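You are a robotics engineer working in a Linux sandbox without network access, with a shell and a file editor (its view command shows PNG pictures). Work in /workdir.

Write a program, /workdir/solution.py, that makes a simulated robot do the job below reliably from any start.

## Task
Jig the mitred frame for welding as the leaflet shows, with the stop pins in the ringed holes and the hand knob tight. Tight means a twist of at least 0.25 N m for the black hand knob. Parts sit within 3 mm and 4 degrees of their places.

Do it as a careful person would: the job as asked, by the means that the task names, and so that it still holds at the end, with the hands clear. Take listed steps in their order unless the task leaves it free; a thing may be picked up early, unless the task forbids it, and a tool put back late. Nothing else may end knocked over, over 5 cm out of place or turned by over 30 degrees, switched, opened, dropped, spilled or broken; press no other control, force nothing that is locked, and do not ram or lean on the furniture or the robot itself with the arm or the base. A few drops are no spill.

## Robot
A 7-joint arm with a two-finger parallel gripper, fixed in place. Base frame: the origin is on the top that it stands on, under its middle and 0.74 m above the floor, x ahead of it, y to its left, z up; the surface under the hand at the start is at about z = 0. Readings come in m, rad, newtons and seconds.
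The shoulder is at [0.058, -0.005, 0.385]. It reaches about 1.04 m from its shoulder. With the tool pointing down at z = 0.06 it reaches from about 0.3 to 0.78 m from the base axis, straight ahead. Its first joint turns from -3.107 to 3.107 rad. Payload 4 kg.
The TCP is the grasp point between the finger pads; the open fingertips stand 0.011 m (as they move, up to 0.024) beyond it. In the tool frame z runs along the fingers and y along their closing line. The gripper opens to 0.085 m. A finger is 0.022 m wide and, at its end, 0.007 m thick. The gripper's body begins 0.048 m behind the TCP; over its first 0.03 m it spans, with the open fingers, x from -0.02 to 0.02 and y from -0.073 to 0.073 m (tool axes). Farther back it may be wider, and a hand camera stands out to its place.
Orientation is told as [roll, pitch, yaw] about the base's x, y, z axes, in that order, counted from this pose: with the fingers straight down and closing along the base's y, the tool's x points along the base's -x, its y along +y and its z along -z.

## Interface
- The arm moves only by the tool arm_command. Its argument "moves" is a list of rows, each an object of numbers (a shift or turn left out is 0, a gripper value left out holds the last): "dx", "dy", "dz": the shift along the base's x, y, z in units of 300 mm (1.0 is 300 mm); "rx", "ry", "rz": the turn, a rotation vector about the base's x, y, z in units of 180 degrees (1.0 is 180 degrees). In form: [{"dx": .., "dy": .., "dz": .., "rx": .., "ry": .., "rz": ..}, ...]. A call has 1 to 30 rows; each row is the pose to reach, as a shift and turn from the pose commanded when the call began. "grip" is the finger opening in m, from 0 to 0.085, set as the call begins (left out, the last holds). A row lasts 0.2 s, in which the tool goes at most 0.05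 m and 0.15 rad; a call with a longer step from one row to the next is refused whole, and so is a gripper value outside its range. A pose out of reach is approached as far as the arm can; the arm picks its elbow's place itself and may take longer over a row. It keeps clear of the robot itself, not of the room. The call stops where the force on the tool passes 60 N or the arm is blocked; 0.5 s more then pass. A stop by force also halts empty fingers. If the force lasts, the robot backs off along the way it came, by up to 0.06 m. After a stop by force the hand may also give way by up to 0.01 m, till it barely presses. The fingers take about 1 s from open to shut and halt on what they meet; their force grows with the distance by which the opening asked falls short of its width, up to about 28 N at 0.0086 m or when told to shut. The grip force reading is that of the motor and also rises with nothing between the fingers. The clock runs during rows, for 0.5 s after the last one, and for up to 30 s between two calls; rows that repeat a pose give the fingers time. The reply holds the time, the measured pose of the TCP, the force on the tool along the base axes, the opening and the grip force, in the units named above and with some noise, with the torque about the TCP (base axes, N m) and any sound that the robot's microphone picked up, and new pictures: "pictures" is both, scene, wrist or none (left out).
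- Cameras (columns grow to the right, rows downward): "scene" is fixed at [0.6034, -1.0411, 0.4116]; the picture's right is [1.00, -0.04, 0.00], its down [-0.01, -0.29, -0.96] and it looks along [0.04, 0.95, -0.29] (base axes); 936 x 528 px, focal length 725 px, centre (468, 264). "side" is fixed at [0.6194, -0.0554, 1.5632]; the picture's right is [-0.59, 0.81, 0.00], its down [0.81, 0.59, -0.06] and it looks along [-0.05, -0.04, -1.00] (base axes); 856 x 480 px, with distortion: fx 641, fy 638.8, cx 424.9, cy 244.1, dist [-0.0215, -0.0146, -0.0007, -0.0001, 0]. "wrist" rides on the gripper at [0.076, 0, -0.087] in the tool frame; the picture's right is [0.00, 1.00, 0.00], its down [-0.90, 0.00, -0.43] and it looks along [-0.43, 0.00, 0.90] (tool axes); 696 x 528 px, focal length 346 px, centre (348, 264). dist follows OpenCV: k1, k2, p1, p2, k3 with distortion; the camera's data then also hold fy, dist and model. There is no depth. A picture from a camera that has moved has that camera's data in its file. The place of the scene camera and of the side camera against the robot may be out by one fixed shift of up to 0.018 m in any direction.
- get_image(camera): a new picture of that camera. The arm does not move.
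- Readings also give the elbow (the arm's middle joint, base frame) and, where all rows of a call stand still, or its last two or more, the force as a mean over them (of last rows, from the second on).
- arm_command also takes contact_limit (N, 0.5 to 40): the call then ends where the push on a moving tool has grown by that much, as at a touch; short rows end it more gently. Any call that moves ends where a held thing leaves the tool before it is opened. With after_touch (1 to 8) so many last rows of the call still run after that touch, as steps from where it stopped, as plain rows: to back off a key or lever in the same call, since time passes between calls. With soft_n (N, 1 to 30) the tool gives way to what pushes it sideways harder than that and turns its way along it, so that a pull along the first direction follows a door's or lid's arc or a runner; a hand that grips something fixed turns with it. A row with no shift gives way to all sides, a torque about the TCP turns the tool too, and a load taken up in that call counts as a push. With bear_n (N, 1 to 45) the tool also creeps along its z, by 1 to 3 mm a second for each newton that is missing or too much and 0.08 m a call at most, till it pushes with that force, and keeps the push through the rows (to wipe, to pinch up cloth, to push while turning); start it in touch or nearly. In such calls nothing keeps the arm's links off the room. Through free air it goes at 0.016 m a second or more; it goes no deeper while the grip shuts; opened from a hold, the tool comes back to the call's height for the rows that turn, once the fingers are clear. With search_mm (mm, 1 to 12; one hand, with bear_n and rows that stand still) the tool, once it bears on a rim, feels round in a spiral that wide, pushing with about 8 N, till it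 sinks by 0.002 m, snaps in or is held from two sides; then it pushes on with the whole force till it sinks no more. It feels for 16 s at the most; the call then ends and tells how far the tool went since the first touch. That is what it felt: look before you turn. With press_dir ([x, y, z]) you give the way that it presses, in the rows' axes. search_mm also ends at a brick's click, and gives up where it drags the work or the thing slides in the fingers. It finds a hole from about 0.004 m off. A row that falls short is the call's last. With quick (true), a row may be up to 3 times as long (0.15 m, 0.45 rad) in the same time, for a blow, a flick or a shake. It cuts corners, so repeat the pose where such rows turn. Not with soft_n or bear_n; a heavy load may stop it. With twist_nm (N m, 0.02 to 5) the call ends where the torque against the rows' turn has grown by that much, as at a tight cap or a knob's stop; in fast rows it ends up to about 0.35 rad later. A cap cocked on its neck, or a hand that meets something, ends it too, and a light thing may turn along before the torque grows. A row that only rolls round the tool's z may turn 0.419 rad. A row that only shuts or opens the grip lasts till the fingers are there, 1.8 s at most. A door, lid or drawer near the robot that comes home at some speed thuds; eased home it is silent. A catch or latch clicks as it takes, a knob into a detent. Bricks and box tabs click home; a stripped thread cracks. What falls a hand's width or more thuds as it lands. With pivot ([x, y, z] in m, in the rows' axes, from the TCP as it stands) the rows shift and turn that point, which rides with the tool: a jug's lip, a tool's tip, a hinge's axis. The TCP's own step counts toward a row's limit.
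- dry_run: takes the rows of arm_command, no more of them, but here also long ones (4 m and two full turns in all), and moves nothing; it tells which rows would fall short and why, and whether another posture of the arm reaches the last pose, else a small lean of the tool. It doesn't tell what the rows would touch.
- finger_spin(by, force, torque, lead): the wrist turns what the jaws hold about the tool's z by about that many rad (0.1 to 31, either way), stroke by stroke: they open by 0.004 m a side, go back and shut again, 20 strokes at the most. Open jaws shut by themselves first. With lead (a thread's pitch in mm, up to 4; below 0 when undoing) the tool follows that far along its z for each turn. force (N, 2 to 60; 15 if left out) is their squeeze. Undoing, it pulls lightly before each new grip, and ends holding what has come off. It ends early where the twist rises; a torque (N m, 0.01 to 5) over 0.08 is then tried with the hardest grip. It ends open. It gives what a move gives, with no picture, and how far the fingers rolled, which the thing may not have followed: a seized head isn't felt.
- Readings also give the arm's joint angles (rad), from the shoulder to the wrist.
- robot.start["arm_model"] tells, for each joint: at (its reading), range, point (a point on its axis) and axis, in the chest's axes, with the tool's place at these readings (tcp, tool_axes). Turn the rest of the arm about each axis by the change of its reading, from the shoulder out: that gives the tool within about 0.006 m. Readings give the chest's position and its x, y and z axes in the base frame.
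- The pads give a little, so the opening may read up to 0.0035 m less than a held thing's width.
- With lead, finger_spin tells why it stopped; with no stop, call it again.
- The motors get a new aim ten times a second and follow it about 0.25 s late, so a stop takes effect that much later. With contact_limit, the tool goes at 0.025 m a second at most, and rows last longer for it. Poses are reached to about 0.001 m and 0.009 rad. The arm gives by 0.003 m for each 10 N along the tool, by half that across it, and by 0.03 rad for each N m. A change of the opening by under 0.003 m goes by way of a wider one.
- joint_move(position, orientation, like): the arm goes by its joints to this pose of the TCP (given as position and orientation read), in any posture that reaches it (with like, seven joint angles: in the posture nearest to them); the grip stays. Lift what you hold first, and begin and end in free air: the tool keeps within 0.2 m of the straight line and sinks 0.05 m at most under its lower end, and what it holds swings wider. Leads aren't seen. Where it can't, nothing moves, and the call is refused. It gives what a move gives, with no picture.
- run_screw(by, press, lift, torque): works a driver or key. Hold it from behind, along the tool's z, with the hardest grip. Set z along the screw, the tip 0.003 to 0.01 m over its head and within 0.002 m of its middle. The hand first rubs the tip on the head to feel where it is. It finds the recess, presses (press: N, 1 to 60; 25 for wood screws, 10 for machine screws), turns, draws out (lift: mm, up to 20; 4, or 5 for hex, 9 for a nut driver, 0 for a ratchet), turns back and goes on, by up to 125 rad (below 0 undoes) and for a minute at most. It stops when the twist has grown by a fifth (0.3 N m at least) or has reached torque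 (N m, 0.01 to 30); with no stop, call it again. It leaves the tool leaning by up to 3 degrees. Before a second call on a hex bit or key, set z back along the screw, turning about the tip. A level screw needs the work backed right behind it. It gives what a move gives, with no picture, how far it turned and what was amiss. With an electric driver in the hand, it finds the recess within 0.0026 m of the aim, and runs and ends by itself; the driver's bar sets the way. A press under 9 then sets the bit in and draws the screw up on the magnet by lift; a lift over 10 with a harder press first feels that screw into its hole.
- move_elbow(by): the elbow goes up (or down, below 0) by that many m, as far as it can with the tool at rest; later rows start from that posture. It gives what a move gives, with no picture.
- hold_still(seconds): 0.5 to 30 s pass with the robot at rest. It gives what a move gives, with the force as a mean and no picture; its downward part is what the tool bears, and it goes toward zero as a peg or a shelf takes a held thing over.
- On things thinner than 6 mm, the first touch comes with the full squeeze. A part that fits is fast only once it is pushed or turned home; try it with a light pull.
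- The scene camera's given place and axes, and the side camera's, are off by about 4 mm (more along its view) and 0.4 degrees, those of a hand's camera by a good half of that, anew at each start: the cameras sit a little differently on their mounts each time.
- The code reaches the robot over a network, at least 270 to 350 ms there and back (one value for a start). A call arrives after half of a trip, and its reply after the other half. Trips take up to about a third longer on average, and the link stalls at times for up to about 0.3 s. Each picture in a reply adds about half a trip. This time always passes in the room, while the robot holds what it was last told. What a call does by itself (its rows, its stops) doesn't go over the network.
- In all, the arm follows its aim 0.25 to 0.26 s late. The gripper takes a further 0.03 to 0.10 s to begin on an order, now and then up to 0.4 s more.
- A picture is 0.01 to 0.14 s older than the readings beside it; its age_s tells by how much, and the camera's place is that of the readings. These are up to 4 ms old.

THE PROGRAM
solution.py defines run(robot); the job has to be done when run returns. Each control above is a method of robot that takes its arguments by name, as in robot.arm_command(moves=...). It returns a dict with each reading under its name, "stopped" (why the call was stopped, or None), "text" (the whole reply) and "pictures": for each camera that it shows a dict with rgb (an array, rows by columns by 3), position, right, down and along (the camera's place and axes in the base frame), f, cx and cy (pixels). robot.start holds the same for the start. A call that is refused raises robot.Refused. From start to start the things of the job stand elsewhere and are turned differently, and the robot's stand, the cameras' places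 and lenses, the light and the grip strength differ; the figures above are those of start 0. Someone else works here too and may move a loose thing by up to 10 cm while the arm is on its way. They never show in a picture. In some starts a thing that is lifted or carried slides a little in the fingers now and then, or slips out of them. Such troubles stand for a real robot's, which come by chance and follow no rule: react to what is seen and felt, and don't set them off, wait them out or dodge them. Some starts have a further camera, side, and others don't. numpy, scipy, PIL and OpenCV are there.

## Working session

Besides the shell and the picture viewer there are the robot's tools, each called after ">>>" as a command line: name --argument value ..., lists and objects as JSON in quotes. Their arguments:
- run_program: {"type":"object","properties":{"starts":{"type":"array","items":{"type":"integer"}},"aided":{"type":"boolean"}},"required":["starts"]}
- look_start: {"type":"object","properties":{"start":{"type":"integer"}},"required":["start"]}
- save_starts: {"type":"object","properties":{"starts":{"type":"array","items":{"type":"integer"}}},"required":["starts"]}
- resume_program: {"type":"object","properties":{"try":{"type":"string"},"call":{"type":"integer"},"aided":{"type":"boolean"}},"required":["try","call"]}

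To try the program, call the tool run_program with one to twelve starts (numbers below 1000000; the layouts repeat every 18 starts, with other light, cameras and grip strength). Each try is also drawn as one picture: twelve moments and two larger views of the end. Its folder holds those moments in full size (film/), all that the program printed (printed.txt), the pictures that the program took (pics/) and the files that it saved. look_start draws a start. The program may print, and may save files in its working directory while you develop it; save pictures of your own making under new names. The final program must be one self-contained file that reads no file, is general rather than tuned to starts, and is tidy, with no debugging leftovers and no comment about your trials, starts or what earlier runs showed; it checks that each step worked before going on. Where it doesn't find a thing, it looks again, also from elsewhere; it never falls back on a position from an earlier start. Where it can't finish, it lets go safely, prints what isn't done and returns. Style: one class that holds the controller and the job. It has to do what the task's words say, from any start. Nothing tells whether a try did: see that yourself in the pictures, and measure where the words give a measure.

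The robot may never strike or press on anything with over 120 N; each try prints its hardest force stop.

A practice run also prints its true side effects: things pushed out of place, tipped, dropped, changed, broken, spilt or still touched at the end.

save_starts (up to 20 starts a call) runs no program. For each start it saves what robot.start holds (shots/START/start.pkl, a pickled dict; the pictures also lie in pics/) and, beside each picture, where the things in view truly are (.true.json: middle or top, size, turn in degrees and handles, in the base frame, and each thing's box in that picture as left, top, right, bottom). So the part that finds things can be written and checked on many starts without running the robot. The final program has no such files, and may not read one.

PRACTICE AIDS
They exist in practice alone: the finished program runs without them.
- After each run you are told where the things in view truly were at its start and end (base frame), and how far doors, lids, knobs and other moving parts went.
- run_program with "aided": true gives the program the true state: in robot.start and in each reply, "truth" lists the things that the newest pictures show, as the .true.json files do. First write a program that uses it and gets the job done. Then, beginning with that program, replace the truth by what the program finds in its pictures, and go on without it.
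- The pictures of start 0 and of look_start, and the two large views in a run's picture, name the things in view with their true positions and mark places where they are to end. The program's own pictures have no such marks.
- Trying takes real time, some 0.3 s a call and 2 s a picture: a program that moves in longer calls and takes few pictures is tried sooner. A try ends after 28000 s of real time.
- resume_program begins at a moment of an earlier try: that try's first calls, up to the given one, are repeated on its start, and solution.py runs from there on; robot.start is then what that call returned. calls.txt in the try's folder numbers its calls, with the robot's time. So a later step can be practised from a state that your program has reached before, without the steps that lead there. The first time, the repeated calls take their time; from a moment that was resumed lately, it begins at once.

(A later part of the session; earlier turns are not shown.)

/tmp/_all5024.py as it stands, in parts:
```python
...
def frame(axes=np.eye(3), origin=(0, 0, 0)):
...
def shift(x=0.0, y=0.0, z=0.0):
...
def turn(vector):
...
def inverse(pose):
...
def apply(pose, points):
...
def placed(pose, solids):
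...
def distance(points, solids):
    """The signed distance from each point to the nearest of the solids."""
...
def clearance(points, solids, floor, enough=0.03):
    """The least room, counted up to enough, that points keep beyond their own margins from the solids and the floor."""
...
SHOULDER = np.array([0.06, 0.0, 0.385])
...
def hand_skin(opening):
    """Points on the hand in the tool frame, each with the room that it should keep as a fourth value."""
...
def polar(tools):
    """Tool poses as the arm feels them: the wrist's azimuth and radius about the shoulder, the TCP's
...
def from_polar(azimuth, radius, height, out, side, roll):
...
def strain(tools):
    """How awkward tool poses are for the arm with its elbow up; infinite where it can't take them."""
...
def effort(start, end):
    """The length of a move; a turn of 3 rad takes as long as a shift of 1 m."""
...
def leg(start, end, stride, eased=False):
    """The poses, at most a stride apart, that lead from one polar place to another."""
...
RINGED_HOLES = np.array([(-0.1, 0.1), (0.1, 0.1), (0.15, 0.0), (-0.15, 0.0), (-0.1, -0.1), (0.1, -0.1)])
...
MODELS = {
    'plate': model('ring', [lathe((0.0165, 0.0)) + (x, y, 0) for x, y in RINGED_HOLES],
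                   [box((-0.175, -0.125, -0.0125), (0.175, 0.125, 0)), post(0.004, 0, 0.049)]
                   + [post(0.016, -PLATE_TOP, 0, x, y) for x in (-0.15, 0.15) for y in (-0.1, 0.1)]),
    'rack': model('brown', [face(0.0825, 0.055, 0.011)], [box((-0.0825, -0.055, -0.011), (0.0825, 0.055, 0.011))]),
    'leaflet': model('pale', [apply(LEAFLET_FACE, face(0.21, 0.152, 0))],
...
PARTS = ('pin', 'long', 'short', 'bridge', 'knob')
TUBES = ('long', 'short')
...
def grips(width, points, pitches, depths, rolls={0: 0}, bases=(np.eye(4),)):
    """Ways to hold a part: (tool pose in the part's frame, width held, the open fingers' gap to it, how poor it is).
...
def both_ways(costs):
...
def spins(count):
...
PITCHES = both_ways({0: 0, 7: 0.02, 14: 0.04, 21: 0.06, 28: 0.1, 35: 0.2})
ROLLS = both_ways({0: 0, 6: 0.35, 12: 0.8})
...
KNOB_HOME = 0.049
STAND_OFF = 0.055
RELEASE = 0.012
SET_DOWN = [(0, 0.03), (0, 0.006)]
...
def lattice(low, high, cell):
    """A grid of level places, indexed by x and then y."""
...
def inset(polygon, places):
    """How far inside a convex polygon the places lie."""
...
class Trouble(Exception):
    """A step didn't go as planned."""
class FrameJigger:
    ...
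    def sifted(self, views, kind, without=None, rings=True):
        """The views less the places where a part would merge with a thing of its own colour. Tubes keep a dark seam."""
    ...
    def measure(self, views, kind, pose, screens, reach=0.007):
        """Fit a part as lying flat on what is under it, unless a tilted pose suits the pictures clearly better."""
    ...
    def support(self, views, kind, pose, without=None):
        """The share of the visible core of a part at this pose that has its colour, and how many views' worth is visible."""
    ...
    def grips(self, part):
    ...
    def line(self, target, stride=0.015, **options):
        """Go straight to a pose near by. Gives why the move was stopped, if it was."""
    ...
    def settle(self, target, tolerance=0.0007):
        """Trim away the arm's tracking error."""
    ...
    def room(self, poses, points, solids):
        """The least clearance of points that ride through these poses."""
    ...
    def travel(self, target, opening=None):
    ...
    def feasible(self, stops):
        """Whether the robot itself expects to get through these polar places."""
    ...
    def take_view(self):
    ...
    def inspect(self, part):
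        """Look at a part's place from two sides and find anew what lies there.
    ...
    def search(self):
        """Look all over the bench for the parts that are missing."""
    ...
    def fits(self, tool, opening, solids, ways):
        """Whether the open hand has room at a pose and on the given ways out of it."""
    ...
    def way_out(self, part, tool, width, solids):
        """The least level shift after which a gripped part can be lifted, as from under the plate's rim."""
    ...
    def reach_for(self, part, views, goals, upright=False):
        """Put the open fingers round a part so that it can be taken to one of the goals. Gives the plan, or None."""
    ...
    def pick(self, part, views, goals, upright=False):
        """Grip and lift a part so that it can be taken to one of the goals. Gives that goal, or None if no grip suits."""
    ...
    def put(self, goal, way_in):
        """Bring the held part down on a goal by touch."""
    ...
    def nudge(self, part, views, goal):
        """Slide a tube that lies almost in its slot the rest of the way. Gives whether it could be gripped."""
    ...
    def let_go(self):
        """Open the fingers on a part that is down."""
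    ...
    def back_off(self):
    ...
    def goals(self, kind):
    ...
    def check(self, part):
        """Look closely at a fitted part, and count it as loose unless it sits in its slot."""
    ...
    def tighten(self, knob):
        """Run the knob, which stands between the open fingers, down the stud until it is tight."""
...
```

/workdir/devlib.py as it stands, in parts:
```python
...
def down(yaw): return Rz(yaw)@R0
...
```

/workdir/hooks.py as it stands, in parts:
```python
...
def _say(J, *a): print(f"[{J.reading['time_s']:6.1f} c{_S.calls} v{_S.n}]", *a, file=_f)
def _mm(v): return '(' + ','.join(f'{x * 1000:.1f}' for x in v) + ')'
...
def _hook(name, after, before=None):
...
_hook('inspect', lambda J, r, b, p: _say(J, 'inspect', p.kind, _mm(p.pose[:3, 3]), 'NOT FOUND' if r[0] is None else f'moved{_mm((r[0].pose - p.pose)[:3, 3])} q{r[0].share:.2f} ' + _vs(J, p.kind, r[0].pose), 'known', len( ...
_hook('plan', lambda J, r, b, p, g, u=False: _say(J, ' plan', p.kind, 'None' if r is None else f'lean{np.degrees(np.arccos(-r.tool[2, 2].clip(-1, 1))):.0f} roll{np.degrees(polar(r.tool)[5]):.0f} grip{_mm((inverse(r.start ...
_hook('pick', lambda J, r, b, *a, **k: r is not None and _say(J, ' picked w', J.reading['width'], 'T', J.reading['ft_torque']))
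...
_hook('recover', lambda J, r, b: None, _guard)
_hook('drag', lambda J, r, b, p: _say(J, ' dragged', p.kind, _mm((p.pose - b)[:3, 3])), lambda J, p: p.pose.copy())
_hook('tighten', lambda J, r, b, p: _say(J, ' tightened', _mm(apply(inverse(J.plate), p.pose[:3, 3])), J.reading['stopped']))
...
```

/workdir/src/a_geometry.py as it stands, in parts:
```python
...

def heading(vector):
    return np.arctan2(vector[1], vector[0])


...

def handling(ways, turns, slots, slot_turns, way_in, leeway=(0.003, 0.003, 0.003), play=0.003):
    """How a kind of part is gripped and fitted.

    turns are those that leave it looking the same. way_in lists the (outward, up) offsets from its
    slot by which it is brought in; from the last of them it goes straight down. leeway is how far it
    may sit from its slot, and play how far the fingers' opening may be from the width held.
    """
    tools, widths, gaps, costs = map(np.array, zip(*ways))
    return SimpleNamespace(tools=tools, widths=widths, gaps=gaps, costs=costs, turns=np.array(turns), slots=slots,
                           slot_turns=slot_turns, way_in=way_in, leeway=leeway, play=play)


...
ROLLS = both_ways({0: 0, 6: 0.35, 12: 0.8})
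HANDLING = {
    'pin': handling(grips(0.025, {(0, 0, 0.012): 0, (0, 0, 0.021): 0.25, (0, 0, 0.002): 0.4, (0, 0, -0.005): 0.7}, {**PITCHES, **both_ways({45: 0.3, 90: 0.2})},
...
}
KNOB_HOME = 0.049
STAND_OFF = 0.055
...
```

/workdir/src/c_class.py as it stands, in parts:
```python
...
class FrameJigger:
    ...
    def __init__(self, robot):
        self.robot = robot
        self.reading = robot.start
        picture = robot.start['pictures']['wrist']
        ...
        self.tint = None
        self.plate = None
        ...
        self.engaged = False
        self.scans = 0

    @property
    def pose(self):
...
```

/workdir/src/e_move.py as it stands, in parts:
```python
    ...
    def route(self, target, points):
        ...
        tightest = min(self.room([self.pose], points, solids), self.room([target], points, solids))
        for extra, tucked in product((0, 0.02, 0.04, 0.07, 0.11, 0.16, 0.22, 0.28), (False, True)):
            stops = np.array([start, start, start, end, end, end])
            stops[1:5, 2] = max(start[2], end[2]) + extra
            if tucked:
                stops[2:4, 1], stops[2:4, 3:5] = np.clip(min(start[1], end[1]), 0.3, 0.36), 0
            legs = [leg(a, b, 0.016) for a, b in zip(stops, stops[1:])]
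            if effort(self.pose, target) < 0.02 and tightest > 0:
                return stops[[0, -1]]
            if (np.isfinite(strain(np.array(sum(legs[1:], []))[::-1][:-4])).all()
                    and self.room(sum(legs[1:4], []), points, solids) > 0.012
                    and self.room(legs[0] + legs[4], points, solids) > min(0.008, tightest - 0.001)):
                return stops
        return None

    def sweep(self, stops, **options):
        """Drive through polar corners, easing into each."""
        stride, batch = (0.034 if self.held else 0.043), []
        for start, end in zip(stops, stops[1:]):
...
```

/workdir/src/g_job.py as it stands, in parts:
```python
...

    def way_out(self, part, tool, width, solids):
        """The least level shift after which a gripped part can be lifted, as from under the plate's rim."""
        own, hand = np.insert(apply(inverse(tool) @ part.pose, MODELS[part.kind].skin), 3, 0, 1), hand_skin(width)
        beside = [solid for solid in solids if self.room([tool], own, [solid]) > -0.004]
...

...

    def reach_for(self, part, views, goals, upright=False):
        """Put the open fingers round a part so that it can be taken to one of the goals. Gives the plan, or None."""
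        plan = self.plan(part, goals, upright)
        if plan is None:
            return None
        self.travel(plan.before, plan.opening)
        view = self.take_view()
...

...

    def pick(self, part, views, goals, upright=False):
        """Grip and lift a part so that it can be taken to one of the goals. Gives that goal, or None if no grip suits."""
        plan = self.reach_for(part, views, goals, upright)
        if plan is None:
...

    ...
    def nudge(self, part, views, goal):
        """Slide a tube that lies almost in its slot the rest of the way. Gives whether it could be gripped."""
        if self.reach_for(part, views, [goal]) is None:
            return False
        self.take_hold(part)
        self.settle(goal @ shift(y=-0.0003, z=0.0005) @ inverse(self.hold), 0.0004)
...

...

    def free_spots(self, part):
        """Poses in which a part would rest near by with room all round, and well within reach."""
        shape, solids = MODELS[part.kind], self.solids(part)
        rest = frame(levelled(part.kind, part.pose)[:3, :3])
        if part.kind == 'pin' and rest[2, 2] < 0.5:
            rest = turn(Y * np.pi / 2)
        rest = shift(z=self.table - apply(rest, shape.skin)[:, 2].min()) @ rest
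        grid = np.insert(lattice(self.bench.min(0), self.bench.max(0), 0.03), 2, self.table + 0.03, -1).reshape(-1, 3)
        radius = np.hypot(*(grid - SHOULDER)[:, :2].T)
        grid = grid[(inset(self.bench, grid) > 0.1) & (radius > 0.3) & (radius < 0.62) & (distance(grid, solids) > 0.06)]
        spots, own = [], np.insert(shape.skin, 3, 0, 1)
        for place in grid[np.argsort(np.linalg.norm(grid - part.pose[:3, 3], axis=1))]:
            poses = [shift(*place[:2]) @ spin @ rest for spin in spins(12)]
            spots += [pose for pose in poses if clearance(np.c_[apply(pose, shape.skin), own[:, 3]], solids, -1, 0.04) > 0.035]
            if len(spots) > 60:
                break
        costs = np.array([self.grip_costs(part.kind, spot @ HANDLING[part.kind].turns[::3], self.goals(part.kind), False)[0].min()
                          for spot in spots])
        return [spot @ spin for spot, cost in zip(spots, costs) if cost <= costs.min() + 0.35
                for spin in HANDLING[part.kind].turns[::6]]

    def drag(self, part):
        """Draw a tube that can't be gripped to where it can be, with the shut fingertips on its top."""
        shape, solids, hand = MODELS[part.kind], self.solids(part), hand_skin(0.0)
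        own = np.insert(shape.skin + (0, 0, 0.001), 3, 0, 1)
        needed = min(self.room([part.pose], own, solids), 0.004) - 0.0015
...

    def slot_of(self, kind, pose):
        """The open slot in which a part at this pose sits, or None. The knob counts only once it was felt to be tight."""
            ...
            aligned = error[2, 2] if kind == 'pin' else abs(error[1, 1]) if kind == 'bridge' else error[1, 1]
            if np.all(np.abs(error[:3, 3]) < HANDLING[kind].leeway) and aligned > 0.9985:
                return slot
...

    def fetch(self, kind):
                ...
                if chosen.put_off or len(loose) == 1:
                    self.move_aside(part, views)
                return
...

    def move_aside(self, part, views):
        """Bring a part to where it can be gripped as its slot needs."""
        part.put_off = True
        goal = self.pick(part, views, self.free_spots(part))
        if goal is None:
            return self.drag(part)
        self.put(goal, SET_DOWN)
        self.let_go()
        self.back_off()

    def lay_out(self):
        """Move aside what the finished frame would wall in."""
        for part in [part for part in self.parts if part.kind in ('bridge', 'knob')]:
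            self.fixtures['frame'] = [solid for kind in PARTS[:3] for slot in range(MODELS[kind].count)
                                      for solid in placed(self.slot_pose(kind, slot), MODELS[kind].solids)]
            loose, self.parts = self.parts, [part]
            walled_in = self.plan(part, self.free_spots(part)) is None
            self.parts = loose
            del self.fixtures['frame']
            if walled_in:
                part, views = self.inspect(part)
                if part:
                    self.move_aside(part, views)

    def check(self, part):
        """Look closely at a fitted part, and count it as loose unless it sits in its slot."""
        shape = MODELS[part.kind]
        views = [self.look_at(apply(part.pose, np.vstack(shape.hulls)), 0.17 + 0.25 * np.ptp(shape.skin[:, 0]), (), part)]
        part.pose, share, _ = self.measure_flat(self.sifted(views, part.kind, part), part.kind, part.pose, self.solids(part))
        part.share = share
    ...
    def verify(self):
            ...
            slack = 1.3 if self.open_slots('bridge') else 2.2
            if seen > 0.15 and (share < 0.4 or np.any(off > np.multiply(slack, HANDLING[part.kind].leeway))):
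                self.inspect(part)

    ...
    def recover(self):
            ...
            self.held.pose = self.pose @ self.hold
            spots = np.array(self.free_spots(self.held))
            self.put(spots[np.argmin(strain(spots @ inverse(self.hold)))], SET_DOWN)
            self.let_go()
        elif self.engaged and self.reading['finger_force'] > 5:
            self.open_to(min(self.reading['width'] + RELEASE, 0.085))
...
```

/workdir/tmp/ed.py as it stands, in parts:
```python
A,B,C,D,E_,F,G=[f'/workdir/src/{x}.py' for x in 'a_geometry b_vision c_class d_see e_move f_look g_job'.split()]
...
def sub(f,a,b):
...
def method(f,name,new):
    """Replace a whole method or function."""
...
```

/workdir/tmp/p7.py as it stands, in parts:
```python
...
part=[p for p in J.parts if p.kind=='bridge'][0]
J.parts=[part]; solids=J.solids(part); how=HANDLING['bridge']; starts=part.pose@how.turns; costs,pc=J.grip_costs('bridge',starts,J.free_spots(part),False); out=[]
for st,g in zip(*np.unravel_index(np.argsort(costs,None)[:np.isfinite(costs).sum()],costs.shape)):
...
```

View /workdir/start0/pics/000_scene.png

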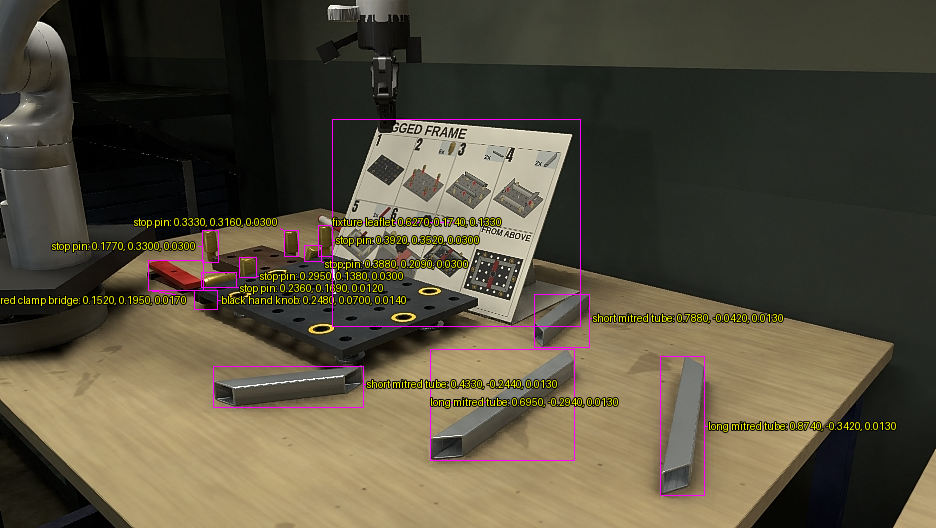

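```bash
cd /workdir && cp -r src tmp/src_v2 && cp hooks.py tmp/hooks_v2.py && cd tmp && cat > e12.py <<'EOF'
from ed import *
import re
# ---- handling tables
method(A,'handling','''
def handling(ways, turns, rests, slots, slot_turns, way_in, leeway=(0.003, 0.003, 0.003), play=0.003):
    """How a kind of part is gripped and fitted.

    turns are those that leave it looking the same, and rests the ways to set it down. way_in lists the
    (outward, up) offsets from its slot by which it is brought in; from the last of them it goes straight
    down. leeway is how far it may sit from its slot, and play how far the opening may be from the width held.
    """
    tools, widths, gaps, costs = map(np.array, zip(*ways))
    return SimpleNamespace(tools=tools, widths=widths, gaps=gaps, costs=costs, turns=np.array(turns), rests=rests,
                           slots=slots, slot_turns=slot_turns, way_in=way_in, leeway=np.array(leeway), play=play)
''')
s=open(A).read()
i=s.index("HANDLING = {"); j=s.index("KNOB_HOME =")
s=s[:i]+'''STEEP = both_ways({45: 0.3, 60: 0.3, 75: 0.25, 90: 0.2, 105: 0.25, 120: 0.3, 135: 0.3})
HANDLING = {
    'pin': handling(
        grips(0.025, along(Z, {0.012: 0, 0.021: 0.25, 0.002: 0.4, -0.005: 0.7}), {**PITCHES, **STEEP},
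              {0.01: 0, 0.017: 0.2, 0.021: 0.4})
        + grips(0.0155, along(Z, {-0.023: 1.2}), STEEP, {0.017: 0, 0.021: 0.2})
        + grips(0.06, along(X, both_ways({0: 1.0, 0.007: 1.4})), both_ways({0: 0, 20: 0.1}), {0.013: 0, 0.016: 0.2}, ROLLS,
                [turn(X * np.pi / 2), turn(-X * np.pi / 2)]),
        spins(24), [shift(z=0.03), shift(z=0.0125) @ turn(Y * np.pi / 2)],
        [shift(x, y, 0.01) for x, y in RINGED_HOLES], spins(16), [(0, 0.04), (0, 0.023)]),
    'long': handling(
        grips(0.025, along(X, both_ways({0: 0, 0.012: 0.15, 0.024: 0.4})), PITCHES, {0.0165: 0, 0.02: 0.2}, bases=spins(2)),
        spins(1), [shift(z=0.0125)], [spin @ shift(0, 0.075, 0.0125) for spin in spins(2)], spins(1),
        [(-0.003, 0.054), (-0.002, 0.005), (0, 0.003)], (0.0011, 0.0012, 0.003)),
    'short': handling(
        grips(0.025, along(X, both_ways({0.03: 0, 0.038: 0.3, 0.015: 0.5, 0: 0.5})), PITCHES, {0.0165: 0, 0.02: 0.2}, bases=spins(2)),
        spins(1), [shift(z=0.0125)], [spin @ shift(0, 0.1247, 0.0125) for spin in spins(4)[1::2]], spins(1),
        [(0, 0.054), (0, 0.044)], (0.0014, 0.0014, 0.003)),
    'bridge': handling(
        grips(0.03, along(X, both_ways({0: 0.1, 0.012: 0, 0.024: 0.05, 0.032: 0.3})), PITCHES,
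              {0.0175: 0, 0.02: 0.2, 0.0225: 0.6}, ROLLS),
        spins(2), [shift(z=0.005)], [spins(4)[1] @ shift(z=0.03)], spins(2), [(0, 0.04), (0, 0.027)]),
    'knob': handling(
        grips(0.041, along(Z, {0.007: 0}), PITCHES, {0.014: 0, 0.019: 0.2}, ROLLS),
        spins(24), [shift(z=0.014)], [spins(4)[1] @ shift(z=0.058)], spins(2), [(0, 0.022), (0, 0.008)], play=0.006),
}
'''+s[j:]
open(A,'w').write(s)
method(A,'along_x','''
def along(axis, costs):
    return {tuple(axis * place): cost for place, cost in costs.items()}
''')
sub(C,"        self.scans = 0\n","        self.scans = 0\n        self.nudges = 0\n")
# ---- route
sub(E_,'''        for extra, tucked in product((0, 0.02, 0.04, 0.07, 0.11, 0.16, 0.22, 0.28), (False, True)):
            stops = np.array([start, start, start, end, end, end])
            stops[1:5, 2] = max(start[2], end[2]) + extra
            if tucked:
                stops[2:4, 1], stops[2:4, 3:5] = np.clip(min(start[1], end[1]), 0.3, 0.36), 0
            legs = [leg(a, b, 0.016) for a, b in zip(stops, stops[1:])]
            if effort(self.pose, target) < 0.02 and tightest > 0:
                return stops[[0, -1]]
''','''        if effort(self.pose, target) < 0.02 and tightest > 0:
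            return np.array([start, end])
        for extra, tucked in product((0, 0.02, 0.04, 0.07, 0.11, 0.16, 0.22, 0.28), range(3)):
            stops = np.array([start, start, start, end, end, end])
            stops[1:5, 2] = max(start[2], end[2]) + extra
            if tucked:
                stops[2:4, 1], stops[2:4, 3:5] = np.clip(min(start[1], end[1]), 0.3, 0.36), 0
            if tucked > 1:
                stops[[1, 4], 1] = np.clip(stops[[1, 4], 1], 0.29, 0.69)
            legs = [leg(a, b, 0.016) for a, b in zip(stops, stops[1:])]
''')
# ---- planner
method(G,'grip_costs','''
    def targets(self, part, goals, costs=0.0):
        """How awkward each grip is at the best of a part's goals, and the best goal at which a grip has room."""
        how, solids = HANDLING[part.kind], self.solids(part)
        places = np.reshape(goals, (-1, 1, 4, 4)) @ how.tools
        costs = strain(places) + np.reshape(costs, (-1, 1))
        if part.kind == 'knob' and any(map(self.on_stud, goals)):
            costs[places[..., 2, 2] > -0.999] = np.inf

        @lru_cache(maxsize=None)
        def goal_for(grip):
            for index in ranked(costs[:, grip])[:60]:
                tool = places[index, grip]
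                if self.fits(tool, how.widths[grip] + RELEASE, solids, (Z, -tool[:3, 2])):
                    return goals[index]

        return SimpleNamespace(costs=costs.min(0, initial=np.inf), goal_for=goal_for)

    def plans(self, part, pose, targets):
        """Yield, easiest first, the grips that suit both a part at this pose and one of its targets."""
        how, solids, stuck = HANDLING[part.kind], self.solids(part), 0
        starts = pose @ how.turns
        tools = starts[:, None] @ how.tools
        costs = strain(tools) + how.costs + targets.costs
        for failure in self.failures:
            costs += 0.6 * np.exp(-np.sum(((tools - failure)[..., :3, :] * (2, 2, 2, 40)) ** 2, (-1, -2)))
        for start, grip in zip(*np.unravel_index(ranked(costs), costs.shape)):
            tool, width = tools[start, grip], how.widths[grip]
            before, opening = tool @ shift(z=-STAND_OFF), width + 2 * how.gaps[grip]
            if (self.fits(tool, opening, solids, [-tool[:3, 2]]) and np.isfinite(strain(before))
                    and self.room([tool], hand_skin(width), solids) > 0.0012 and targets.goal_for(grip) is not None):
                slide = self.way_out(part.kind, pose, tool, width, solids)
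                if slide is not None:
                    yield SimpleNamespace(start=starts[start], tool=tool, before=before, width=width, opening=opening,
                                          slide=slide, goal=targets.goal_for(grip), cost=costs[start, grip])
                stuck += slide is None
                if stuck > 25:
                    return
''')
method(G,'plan','''
    def plan(self, part, targets):
        """The easiest grip on a part that the robot itself expects to get through with, or None."""
        for plan in islice(self.plans(part, part.pose, targets), 25):
            place = plan.goal @ inverse(plan.start) @ plan.tool
            if self.feasible(polar(np.array([plan.before, plan.tool, shift(z=0.08) @ plan.tool, shift(z=0.06) @ place, place]))):
                return plan
        return None

    def confirm(self, part, views):
        """Look once more from close by, as the part may have been moved meanwhile."""
        view = self.take_view()
        pose = self.measure(self.sifted(views + [view], part.kind, part), part.kind, part.pose, self.solids(part), 0.004)[0]
        share, seen = self.support([view], part.kind, part.pose, part)
        if share < 0.75 and seen > 0.2 or np.linalg.norm((pose - part.pose)[:3, 3]) > 0.006:
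            raise Trouble(f'the {part.kind} is no longer where it was')
        part.pose = pose
''')
sub(G,'''    def way_out(self, part, tool, width, solids):''','''    def way_out(self, kind, pose, tool, width, solids):''')
sub(G,'apply(inverse(tool) @ part.pose, MODELS[part.kind].skin)','apply(inverse(tool) @ pose, MODELS[kind].skin)')
s=open(G).read()
i=s.index("    def reach_for("); j=s.index("        if plan is None:\n            return None\n        self.failures.append")
s=s[:i]+'''    def reach_for(self, part, views, targets):
        """Put the open fingers round a part so that it can be taken to one of its targets. Gives the plan, or None."""
        plan = self.plan(part, targets)
        if plan is None:
            return None
        self.travel(plan.before, plan.opening)
        self.confirm(part, views)
        plan = self.plan(part, targets)
'''+s[j:]
open(G,'w').write(s)
sub(G,'''    def pick(self, part, views, goals, upright=False):
        """Grip and lift a part so that it can be taken to one of the goals. Gives that goal, or None if no grip suits."""
        plan = self.reach_for(part, views, goals, upright)''','''    def pick(self, part, views, targets):
        """Grip and lift a part so that it can be taken to one of its targets. Gives that goal, or None if no grip suits."""
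        plan = self.reach_for(part, views, targets)''')
sub(G,'''        if self.reach_for(part, views, [goal]) is None:
            return False
''','''        if self.reach_for(part, views, self.targets(part, [goal])) is None:
            return False
        self.nudges += 1
''')
method(G,'free_spots','''
    def free_spots(self, part):
        """Poses near by in which a part would rest with room all round, and how awkward its way on from each is."""
        how, solids, own = HANDLING[part.kind], self.solids(part), np.insert(MODELS[part.kind].skin, 3, 0, 1)
        grid = np.insert(lattice(self.bench.min(0), self.bench.max(0), 0.05), 2, self.table + 0.03, -1).reshape(-1, 3)
        radius, away = (np.hypot(*(grid - place)[:, :2].T) for place in (SHOULDER, part.pose[:3, 3]))
        usable = (inset(self.bench, grid) > 0.1) & (abs(radius - 0.47) < 0.15) & (distance(grid, solids) > 0.07) & (away > 0.08)
        slots, spots, costs = self.targets(part, self.goals(part.kind)), [], []
        for place in grid[ranked(np.where(usable, away, np.inf))]:
            for spin, rest in product(spins(12), how.rests):
                spot = shift(*place[:2], self.table) @ spin @ rest
                if clearance(np.c_[apply(spot, own[:, :3]), own[:, 3]], solids, -1, 0.04) > 0.035:
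                    onward = next(self.plans(part, spot, slots), None)
                    spots.append(spot)
                    costs.append(onward.cost if onward else 5.0)
            if len(spots) > 50 * len(how.rests):
                break
        turns = how.turns[::6] if part.kind == 'pin' else how.turns[:1]
        return np.reshape(spots, (-1, 1, 4, 4)) @ turns, np.repeat(costs, len(turns))

    def set_down(self, goal):
        self.put(goal, SET_DOWN)
        self.let_go()
        self.back_off()
''')
sub(G,"return np.reshape(spots, (-1, 1, 4, 4)) @ turns, np.repeat(costs, len(turns))","return [spot @ spin for spot in spots for spin in turns], np.repeat(costs, len(turns))")
method(G,'drag','''
    def drags(self, part):
        """Level shifts, best first, along which a part can slide to a place with more room or within easier reach."""
        shape, solids, options = MODELS[part.kind], self.solids(part), []
        own = np.insert(shape.skin + 0.001 * part.pose[2, :3], 3, 0, 1)
        needed = min(self.room([part.pose], own, solids), 0.004) - 0.0015
        lying = part.kind == 'pin' and abs(part.pose[2, 2]) < 0.5
        axis = shift() @ turn(Z * heading(part.pose[:3, 2 if lying else 0]))
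        ways = [(axis @ spin)[:3, 0] for spin in spins(36)]
        for length, way in product((0.02, 0.035, 0.055, 0.08, 0.12, 0.17, 0.23, 0.29), ways):
            path = [shift(*(way * gone)) @ part.pose for gone in np.linspace(0, length, 2 + int(length / 0.012))]
            end = path[-1][:3, 3]
            radius, gap = np.hypot(*(end - SHOULDER)[:2]), distance(apply(path[-1], 0.4 * shape.core), solids).min()
            if (inset(self.bench, end) > 0.1 and not (lying and abs(way @ axis[:3, 0]) < 0.93)
                    and self.room(path, own, solids) > needed):
                options.append((length + 6 * max(radius - 0.68, 0.3 - radius, 0) + 12 * max(0.042 - gap, 0), length * way))
        return [step for _, step in sorted(options, key=lambda option: option[0])[:12]]

    def presses(self, part):
        """Tool poses, best first, in which the shut fingertips bear on a part's top."""
        hand, solids, top = hand_skin(0.0), self.solids(part), apply(part.pose, MODELS[part.kind].skin)[:, 2].max()
        tips, lengthwise = hand[hand[:, 2] > 0.02, :3], part.pose[:3, 2 if part.kind == 'pin' else 0]
        tools, costs = [], []
        for out, side, roll in product(np.arange(-0.6, 0.7, 0.1), np.arange(-0.4, 0.5, 0.2), np.radians(range(-150, 151, 15))):
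            axes = frame(from_polar(heading(part.pose[:3, 3] - SHOULDER), 0, 0, out, side, roll)[:3, :3])
            points = apply(axes, tips)
            lowest = points[points[:, 2] < points[:, 2].min() + 0.0008]
            for offset in np.array((0.01, 0.02, -0.005)) if part.kind == 'pin' else (0, 0.012, -0.012):
                spot = np.r_[(part.pose[:3, 3] + offset * lengthwise)[:2], top]
                tools.append(shift(*(spot - lowest.mean(0))) @ axes)
                costs.append(20 * abs(offset) + 0.3 * (np.ptp(lowest, axis=0).max() < 0.01))
        for index in ranked(strain(np.array(tools)) + costs):
            if self.room([shift(z=z) @ tools[index] for z in (0, 0.015, 0.03)], hand, solids) > 0.001:
                yield tools[index]

    def drag(self, part, views):
        """Draw a part that can't be gripped to where it can be, with the shut fingertips on its top."""
        for step, tool in product(self.drags(part), islice(self.presses(part), 40)):
            path = np.array([shift(*(step * share)) @ tool for share in np.linspace(0, 1, 8)])
            if (np.isfinite(strain(path)).all() and self.room(path, hand_skin(0.0), self.solids(part)) > 0.001
                    and self.feasible(polar(np.array([shift(z=0.03) @ tool, tool, path[-1]])))):
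                break
        else:
            raise Trouble(f'the {part.kind} can be neither gripped nor drawn out')
        self.travel(shift(z=0.03) @ tool, 0.0)
        self.confirm(part, views)
        self.settle(shift(z=0.03) @ tool)
        if not self.line(shift(z=-0.037) @ self.pose, contact_limit=5) or (self.pose - tool)[2, 3] > 0.007:
            self.line(shift(z=0.04) @ self.pose)
            raise Trouble(f'the {part.kind} was not under the fingers')
        self.line(shift(*step) @ self.pose, 0.01, bear_n=10, press_dir=[0, 0, -1])
        part.pose = shift(*(self.pose - tool)[:2, 3]) @ part.pose
        self.line(shift(z=0.04) @ self.pose)
''')
sub(G,"axis = shift() @ turn(","axis = turn(")
sub(G,'''            if np.all(np.abs(error[:3, 3]) < HANDLING[kind].leeway) and aligned > 0.9985:''','''            if np.all(np.abs(error[:3, 3]) < self.leeway(kind)) and aligned > 0.9985:''')
sub(G,'''    def slot_of(self, kind, pose):''','''    def leeway(self, kind):
        """How far a part may sit from its slot: tubes start with a close bound, which eases with each nudge."""
        return np.minimum(HANDLING[kind].leeway * 1.1 ** self.nudges, np.maximum(HANDLING[kind].leeway, 0.002))

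    def slot_of(self, kind, pose):''')
method(G,'fetch','''
    def loose(self):
        return [part for part in self.parts if part.slot is None]

    def fetch(self, kind):
        """Take one more part of a kind to its place, or make it easier to take."""
        loose = [part for part in self.loose() if part.kind == kind]
        if not loose:
            return self.search()
        chosen = min(loose, key=lambda part: (part.put_off, part.pose[2, 3] < self.plate[2, 3], part.pose[2, 2] > 0.9,
                                              np.linalg.norm((part.pose - self.pose)[:3, 3])))
        part, views = self.inspect(chosen)
        if part is None or part.slot is not None:
            return
        if kind == 'knob' and self.on_stud(part.pose):
            if self.reach_for(part, views, self.targets(part, [part.pose])) is None:
                raise Trouble('the knob is out of reach')
            return self.tighten(part)
        goal = min(self.goals(kind), key=lambda goal: effort(part.pose, goal))
        if not (kind in TUBES and effort(part.pose, goal) < 0.012 and self.nudge(part, views, goal)):
            goal = self.pick(part, views, self.targets(part, self.goals(kind)))
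            if goal is None:
                part.put_off = True
                if chosen.put_off or len(loose) == 1:
                    self.make_room(part, views)
                return
            self.put(goal, HANDLING[kind].way_in)
        self.let_go()
        if kind == 'knob':
            return self.tighten(part)
        self.back_off()
        part.pose, part.slot = goal, self.slot_of(kind, goal)
        if kind != 'pin':
            self.check(part)
''')
method(G,'move_aside','''
    def move_aside(self, part, views):
        """Bring a part to where it can be gripped as its slot needs. Gives whether a grip was found."""
        goal = self.pick(part, views, self.targets(part, *self.free_spots(part)))
        if goal is not None:
            self.set_down(goal)
        return goal is not None

    def within_grasp(self, part, gone, built=()):
        """Whether a part could be taken, if these parts were gone and those solids were there."""
        parts, self.parts = self.parts, [other for other in self.parts if not any(other is one for one in gone)]
        self.fixtures['built'] = list(built)
        plan = (self.plan(part, self.targets(part, self.goals(part.kind)))
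                or self.plan(part, self.targets(part, *self.free_spots(part))))
        self.parts = parts
        del self.fixtures['built']
        return plan is not None

    def make_room(self, part, views):
        """Move a part that can't be taken to its slot, or else the loose part that is in the way."""
        if self.move_aside(part, views):
            return
        for other in self.loose():
            if (other is not part and distance(part.pose[:3, 3], placed(other.pose, MODELS[other.kind].solids)) < 0.11
                    and self.within_grasp(other, []) and self.within_grasp(part, [other])):
                other, views = self.inspect(other)
                return other and self.move_aside(other, views)
        self.drag(part, views)
''')
method(G,'lay_out','''
    def lay_out(self):
        """Move aside what the finished frame would wall in."""
        built = [solid for kind in PARTS[:3] for goal in map(self.plate.dot, HANDLING[kind].slots)
                 for solid in placed(goal, MODELS[kind].solids)]
        for part in [part for part in self.parts if part.kind in PARTS[3:]]:
            others = [other for other in self.parts if other is not part]
            if not self.within_grasp(part, others, built) and self.within_grasp(part, others):
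                part, views = self.inspect(part)
                if part:
                    self.make_room(part, views)
''')
sub(G,'np.any(off > np.multiply(slack, HANDLING[part.kind].leeway))','np.any(off > np.maximum(slack * HANDLING[part.kind].leeway, 1.2 * self.leeway(part.kind)))')
method(G,'on_stud','''
    def on_stud(self, pose):
        place = apply(inverse(self.plate), pose[:3, 3])
        return np.hypot(*place[:2]) < 0.004 and place[2] > KNOB_HOME - 0.006
''')
sub(G,'''            spots = np.array(self.free_spots(self.held))
            self.put(spots[np.argmin(strain(spots @ inverse(self.hold)))], SET_DOWN)
            self.let_go()
        elif''','''            spots, costs = self.free_spots(self.held)
            tools = np.array(spots) @ inverse(self.hold)
            tight = [not self.fits(tool, self.width + RELEASE, self.solids(), [Z]) for tool in tools]
            self.set_down(spots[np.argmin(costs + strain(tools) + 10 * np.array(tight))])
        elif''')
sub(A,'''def heading(vector):''','''def ranked(costs):
    """The flat indices of the finite costs, least first."""
    return np.argsort(costs, None)[:np.isfinite(costs).sum()]


def heading(vector):''')
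sub(H,"lambda J, r, b, p, g, u=False: _say(J, ' plan'","lambda J, r, b, p, g: _say(J, ' plan'")
sub(H,"_hook('drag', lambda J, r, b, p: _say(J, ' dragged', p.kind, _mm((p.pose - b)[:3, 3])), lambda J, p: p.pose.copy())","_hook('drag', lambda J, r, b, p, v: _say(J, ' dragged', p.kind, _mm((p.pose - b)[:3, 3]), 'lean', polar(J.pose)[3:] * 57.3), lambda J, p, v: p.pose.copy())")
EOF
python3 e12.py && cd .. && python3 build.py && cat dv.py truth.py; grep -n "TROUBLE" -B4 runs/013_start21/dev.txt runs/014_start18/dev.txt | grep -v "force on the tool changed" | cut -c1-200 | head -50
```

```text
1540 lines
import sys,pickle,time,glob,numpy as np
sys.path.insert(0,'/workdir')
from mont import mont
np.set_printoptions(suppress=True,linewidth=200,precision=1)
def source(parts='abcdefghij'): return ''.join(open(f).read() for f in sorted(glob.glob('/workdir/src/*.py')) if f.split('/')[-1][0] in parts)
def load(parts='abcdefghij'):
    import os
    g={}; s=source(parts); f=f'/tmp/_all{os.getpid()}.py'; open(f,'w').write(s); exec(compile(s,f,'exec'),g)
    return g
import json,glob,numpy as np
def things(s):
    out=[]
    for f in sorted(glob.glob(f'/workdir/shots/{s}/pics/*.true.json')):
        for t in json.load(open(f))['things']:
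            if not any(o['name']==t['name'] and o['centre']==t['centre'] for o in out): out.append(t)
    return sorted(out,key=lambda t:t['name'])
if __name__=='__main__':
  for s in range(18):
    print('--',s)
    d={}
    for t in things(s):
        c=t['centre']
        d.setdefault(t['name'],[]).append(f"({c[0]:.2f},{c[1]:.2f},{c[2]:.3f} r{np.hypot(*c[:2]):.2f}"+(f" y{t['yaw']:.0f}" if 'pin' not in t['name'] and 'knob' not in t['name'] else '')+(f" T{t['tilt']}" if t['tilt'] else '')+")")
    print(' | '.join(k.split()[-1 if 'tube' not in k else 0]+':'+''.join(v) for k,v in d.items()))
runs/013_start21/dev.txt-29-[ 248.0 c135 v28]  plan pin lean0 roll6 grip(0.0,-0.0,22.0) open43 slide0 goal(100.0,-100.0,10.0) err(-0.0,0.2,0.7) tilt 0/0
runs/013_start21/dev.txt-30-[ 253.3 c138 v29]  plan pin lean0 roll5 grip(0.0,0.0,22.0) open43 slide0 goal(100.0,-100.0,10.0) err(0.1,0.2,0.7) tilt 0/0
runs/013_start21/dev.txt-31-[ 268.6 c148 v29]  picked w 0.0246 T [-0.02, 0.02, -0.01]
runs/013_start21/dev.txt-32-      c149 arm_command {} stopped in row 14: the held thing left the tool; the commanded pose is now the measured on F [0.1, 0.6, -0.9] w 0.0001
runs/013_start21/dev.txt:33:   TROUBLE the pin slipped from the fingers c149
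--
runs/013_start21/dev.txt-113-[ 835.2 c472 v78]  plan short lean0 roll124 grip(30.0,0.0,20.0) open43 slide0 goal(-124.7,0.0,12.5) err(0.1,-0.2,0.2) tilt 0/0 dyaw 0.3
runs/013_start21/dev.txt-114-[ 847.2 c476 v79]  plan short lean0 roll124 grip(30.0,0.0,20.0) open43 slide0 goal(-124.7,0.0,12.5) err(-0.0,-0.1,0.2) tilt 0/0 dyaw 0.1
runs/013_start21/dev.txt-115-[ 858.9 c483 v79]  picked w 0.0248 T [0.06, -0.01, 0.01]
runs/013_start21/dev.txt-116-      c484 arm_command {} stopped in row 15: the held thing left the tool; the commanded pose is now the measured on F [0.4, 3.6, -0.4] w 0.0
runs/013_start21/dev.txt:117:   TROUBLE the short slipped from the fingers c484
--
runs/014_start18/dev.txt-9-      dry: row 1, 2, 3, 4, 5 (row 1: the arm would meet the robot's body; short by 0.011 m and 0.07 rad; another posture of the arm reaches the last pose)
runs/014_start18/dev.txt-10-      dry: row 2, 3, 4, 5, 6 (row 2: the arm would meet the robot's body; short by 0.027 m and 0.227 rad; another posture of the arm reaches the last pose)
runs/014_start18/dev.txt-11-      dry: row 1, 2, 3, 4, 5 (row 1: the arm would meet the robot's body; short by 0.011 m and 0.07 rad; another posture of the arm reaches the last pose)
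runs/014_start18/dev.txt-12-      dry: row 1, 2, 3, 4, 5 (row 1: the arm would meet the robot's body; short by 0.011 m and 0.052 rad; another posture of the arm reaches the last pose)
runs/014_start18/dev.txt:13:   TROUBLE the bridge can be neither gripped nor drawn out c49
--
runs/014_start18/dev.txt-93-[ 632.9 c349 v58]  plan pin None err(0.4,0.5,-0.3) tilt 90/90
runs/014_start18/dev.txt-94-[ 632.9 c350 v58]  plan pin lean0 roll0 grip(17.0,0.0,12.0) open43 slide0 goal(-404.5,198.5,-29.7) err(0.4,0.5,-0.3) tilt 90/90
runs/014_start18/dev.txt-95-[ 639.0 c353 v59]  plan pin lean3 roll-2 grip(17.0,-0.0,12.0) open43 slide0 goal(-404.5,198.5,-29.7) err(0.4,0.4,-0.2) tilt 90/90
runs/014_start18/dev.txt-96-[ 650.4 c360 v59]  picked w 0.0245 T [-0.02, 0.03, -0.02]
runs/014_start18/dev.txt:97:   TROUBLE the pin slipped from the fingers c361
--
runs/014_start18/dev.txt-176-[1067.8 c645 v99]  plan pin lean2 roll2 grip(17.0,0.0,12.0) open43 slide0 goal(-404.5,198.5,-29.7) err(-0.1,-0.1,-0.2) tilt 90/90
runs/014_start18/dev.txt-177-[1073.8 c648 v100]  plan pin lean7 roll5 grip(17.0,0.0,12.0) open43 slide0 goal(-404.5,198.5,-29.7) err(-0.2,-0.3,-0.1) tilt 90/90
runs/014_start18/dev.txt-178-[1085.9 c655 v100]  picked w 0.0238 T [0.03, 0.0, -0.01]
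runs/014_start18/dev.txt-179-      c656 arm_command {} stopped in row 2: the held thing left the tool; the commanded pose is now the measured one F [-1.0, -0.4, 0.0] w 0.0
runs/014_start18/dev.txt:180:   TROUBLE the pin slipped from the fingers c656
runs/014_start18/dev.txt-181-[1100.6 c665 v102] inspect pin (311.4,430.6,73.9) moved(-28.1,30.3,-62.2) q0.94 err(0.3,-0.1,-1.3) tilt 90/90 known 12
runs/014_start18/dev.txt-182-[1110.5 c671 v104] inspect pin (283.3,460.9,11.7) moved(0.3,0.1,0.1) q0.98 err(0.6,-0.0,-1.2) tilt 90/90 known 12
runs/014_start18/dev.txt-183-[1110.5 c672 v104]  plan pin lean45 roll-9 grip(14.8,-0.0,26.8) open43 slide0 goal(-100.0,-100.0,10.0) err(0.6,-0.0,-1.2) tilt 90/90
runs/014_start18/dev.txt:184:   TROUBLE no free way was found c672
runs/014_start18/dev.txt-185-[1120.0 c678 v106] inspect pin (283.6,461.0,11.8) moved(-0.0,-0.1,0.0) q0.99 err(0.5,-0.1,-1.1) tilt 90/90 known 12
runs/014_start18/dev.txt-186-[1120.0 c679 v106]  plan pin lean45 roll-7 grip(14.8,0.0,16.8) open43 slide0 goal(-100.0,-100.0,10.0) err(0.5,-0.1,-1.1) tilt 90/90
runs/014_start18/dev.txt:187:   TROUBLE no free way was found c679
runs/014_start18/dev.txt-188-[1129.9 c685 v108] inspect pin (283.5,460.9,11.9) moved(0.0,0.3,0.1) q0.97 err(0.5,0.1,-1.0) tilt 90/90 known 12
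runs/014_start18/dev.txt-189-[1129.9 c686 v108]  plan pin lean45 roll-10 grip(14.8,0.0,26.8) open43 slide0 goal(-100.0,-100.0,10.0) err(0.5,0.1,-1.0) tilt 90/90
runs/014_start18/dev.txt:190:   TROUBLE no free way was found c686
--
runs/014_start18/dev.txt-198-[1177.2 c717 v112]  let go (-426.5,220.5,-29.3)
runs/014_start18/dev.txt-199-[1188.2 c725 v114] inspect pin (310.0,461.2,12.2) moved(2.1,-0.6,-0.3) q0.99 err(0.1,-0.5,-1.2) tilt 90/90 known 12
runs/014_start18/dev.txt-200-[1188.2 c726 v114]  plan pin lean45 roll-1 grip(14.8,-0.0,26.8) open43 slide0 goal(-100.0,-100.0,10.0) err(0.1,-0.5,-1.2) tilt 90/90
runs/014_start18/dev.txt:201:   TROUBLE no free way was found c726
```

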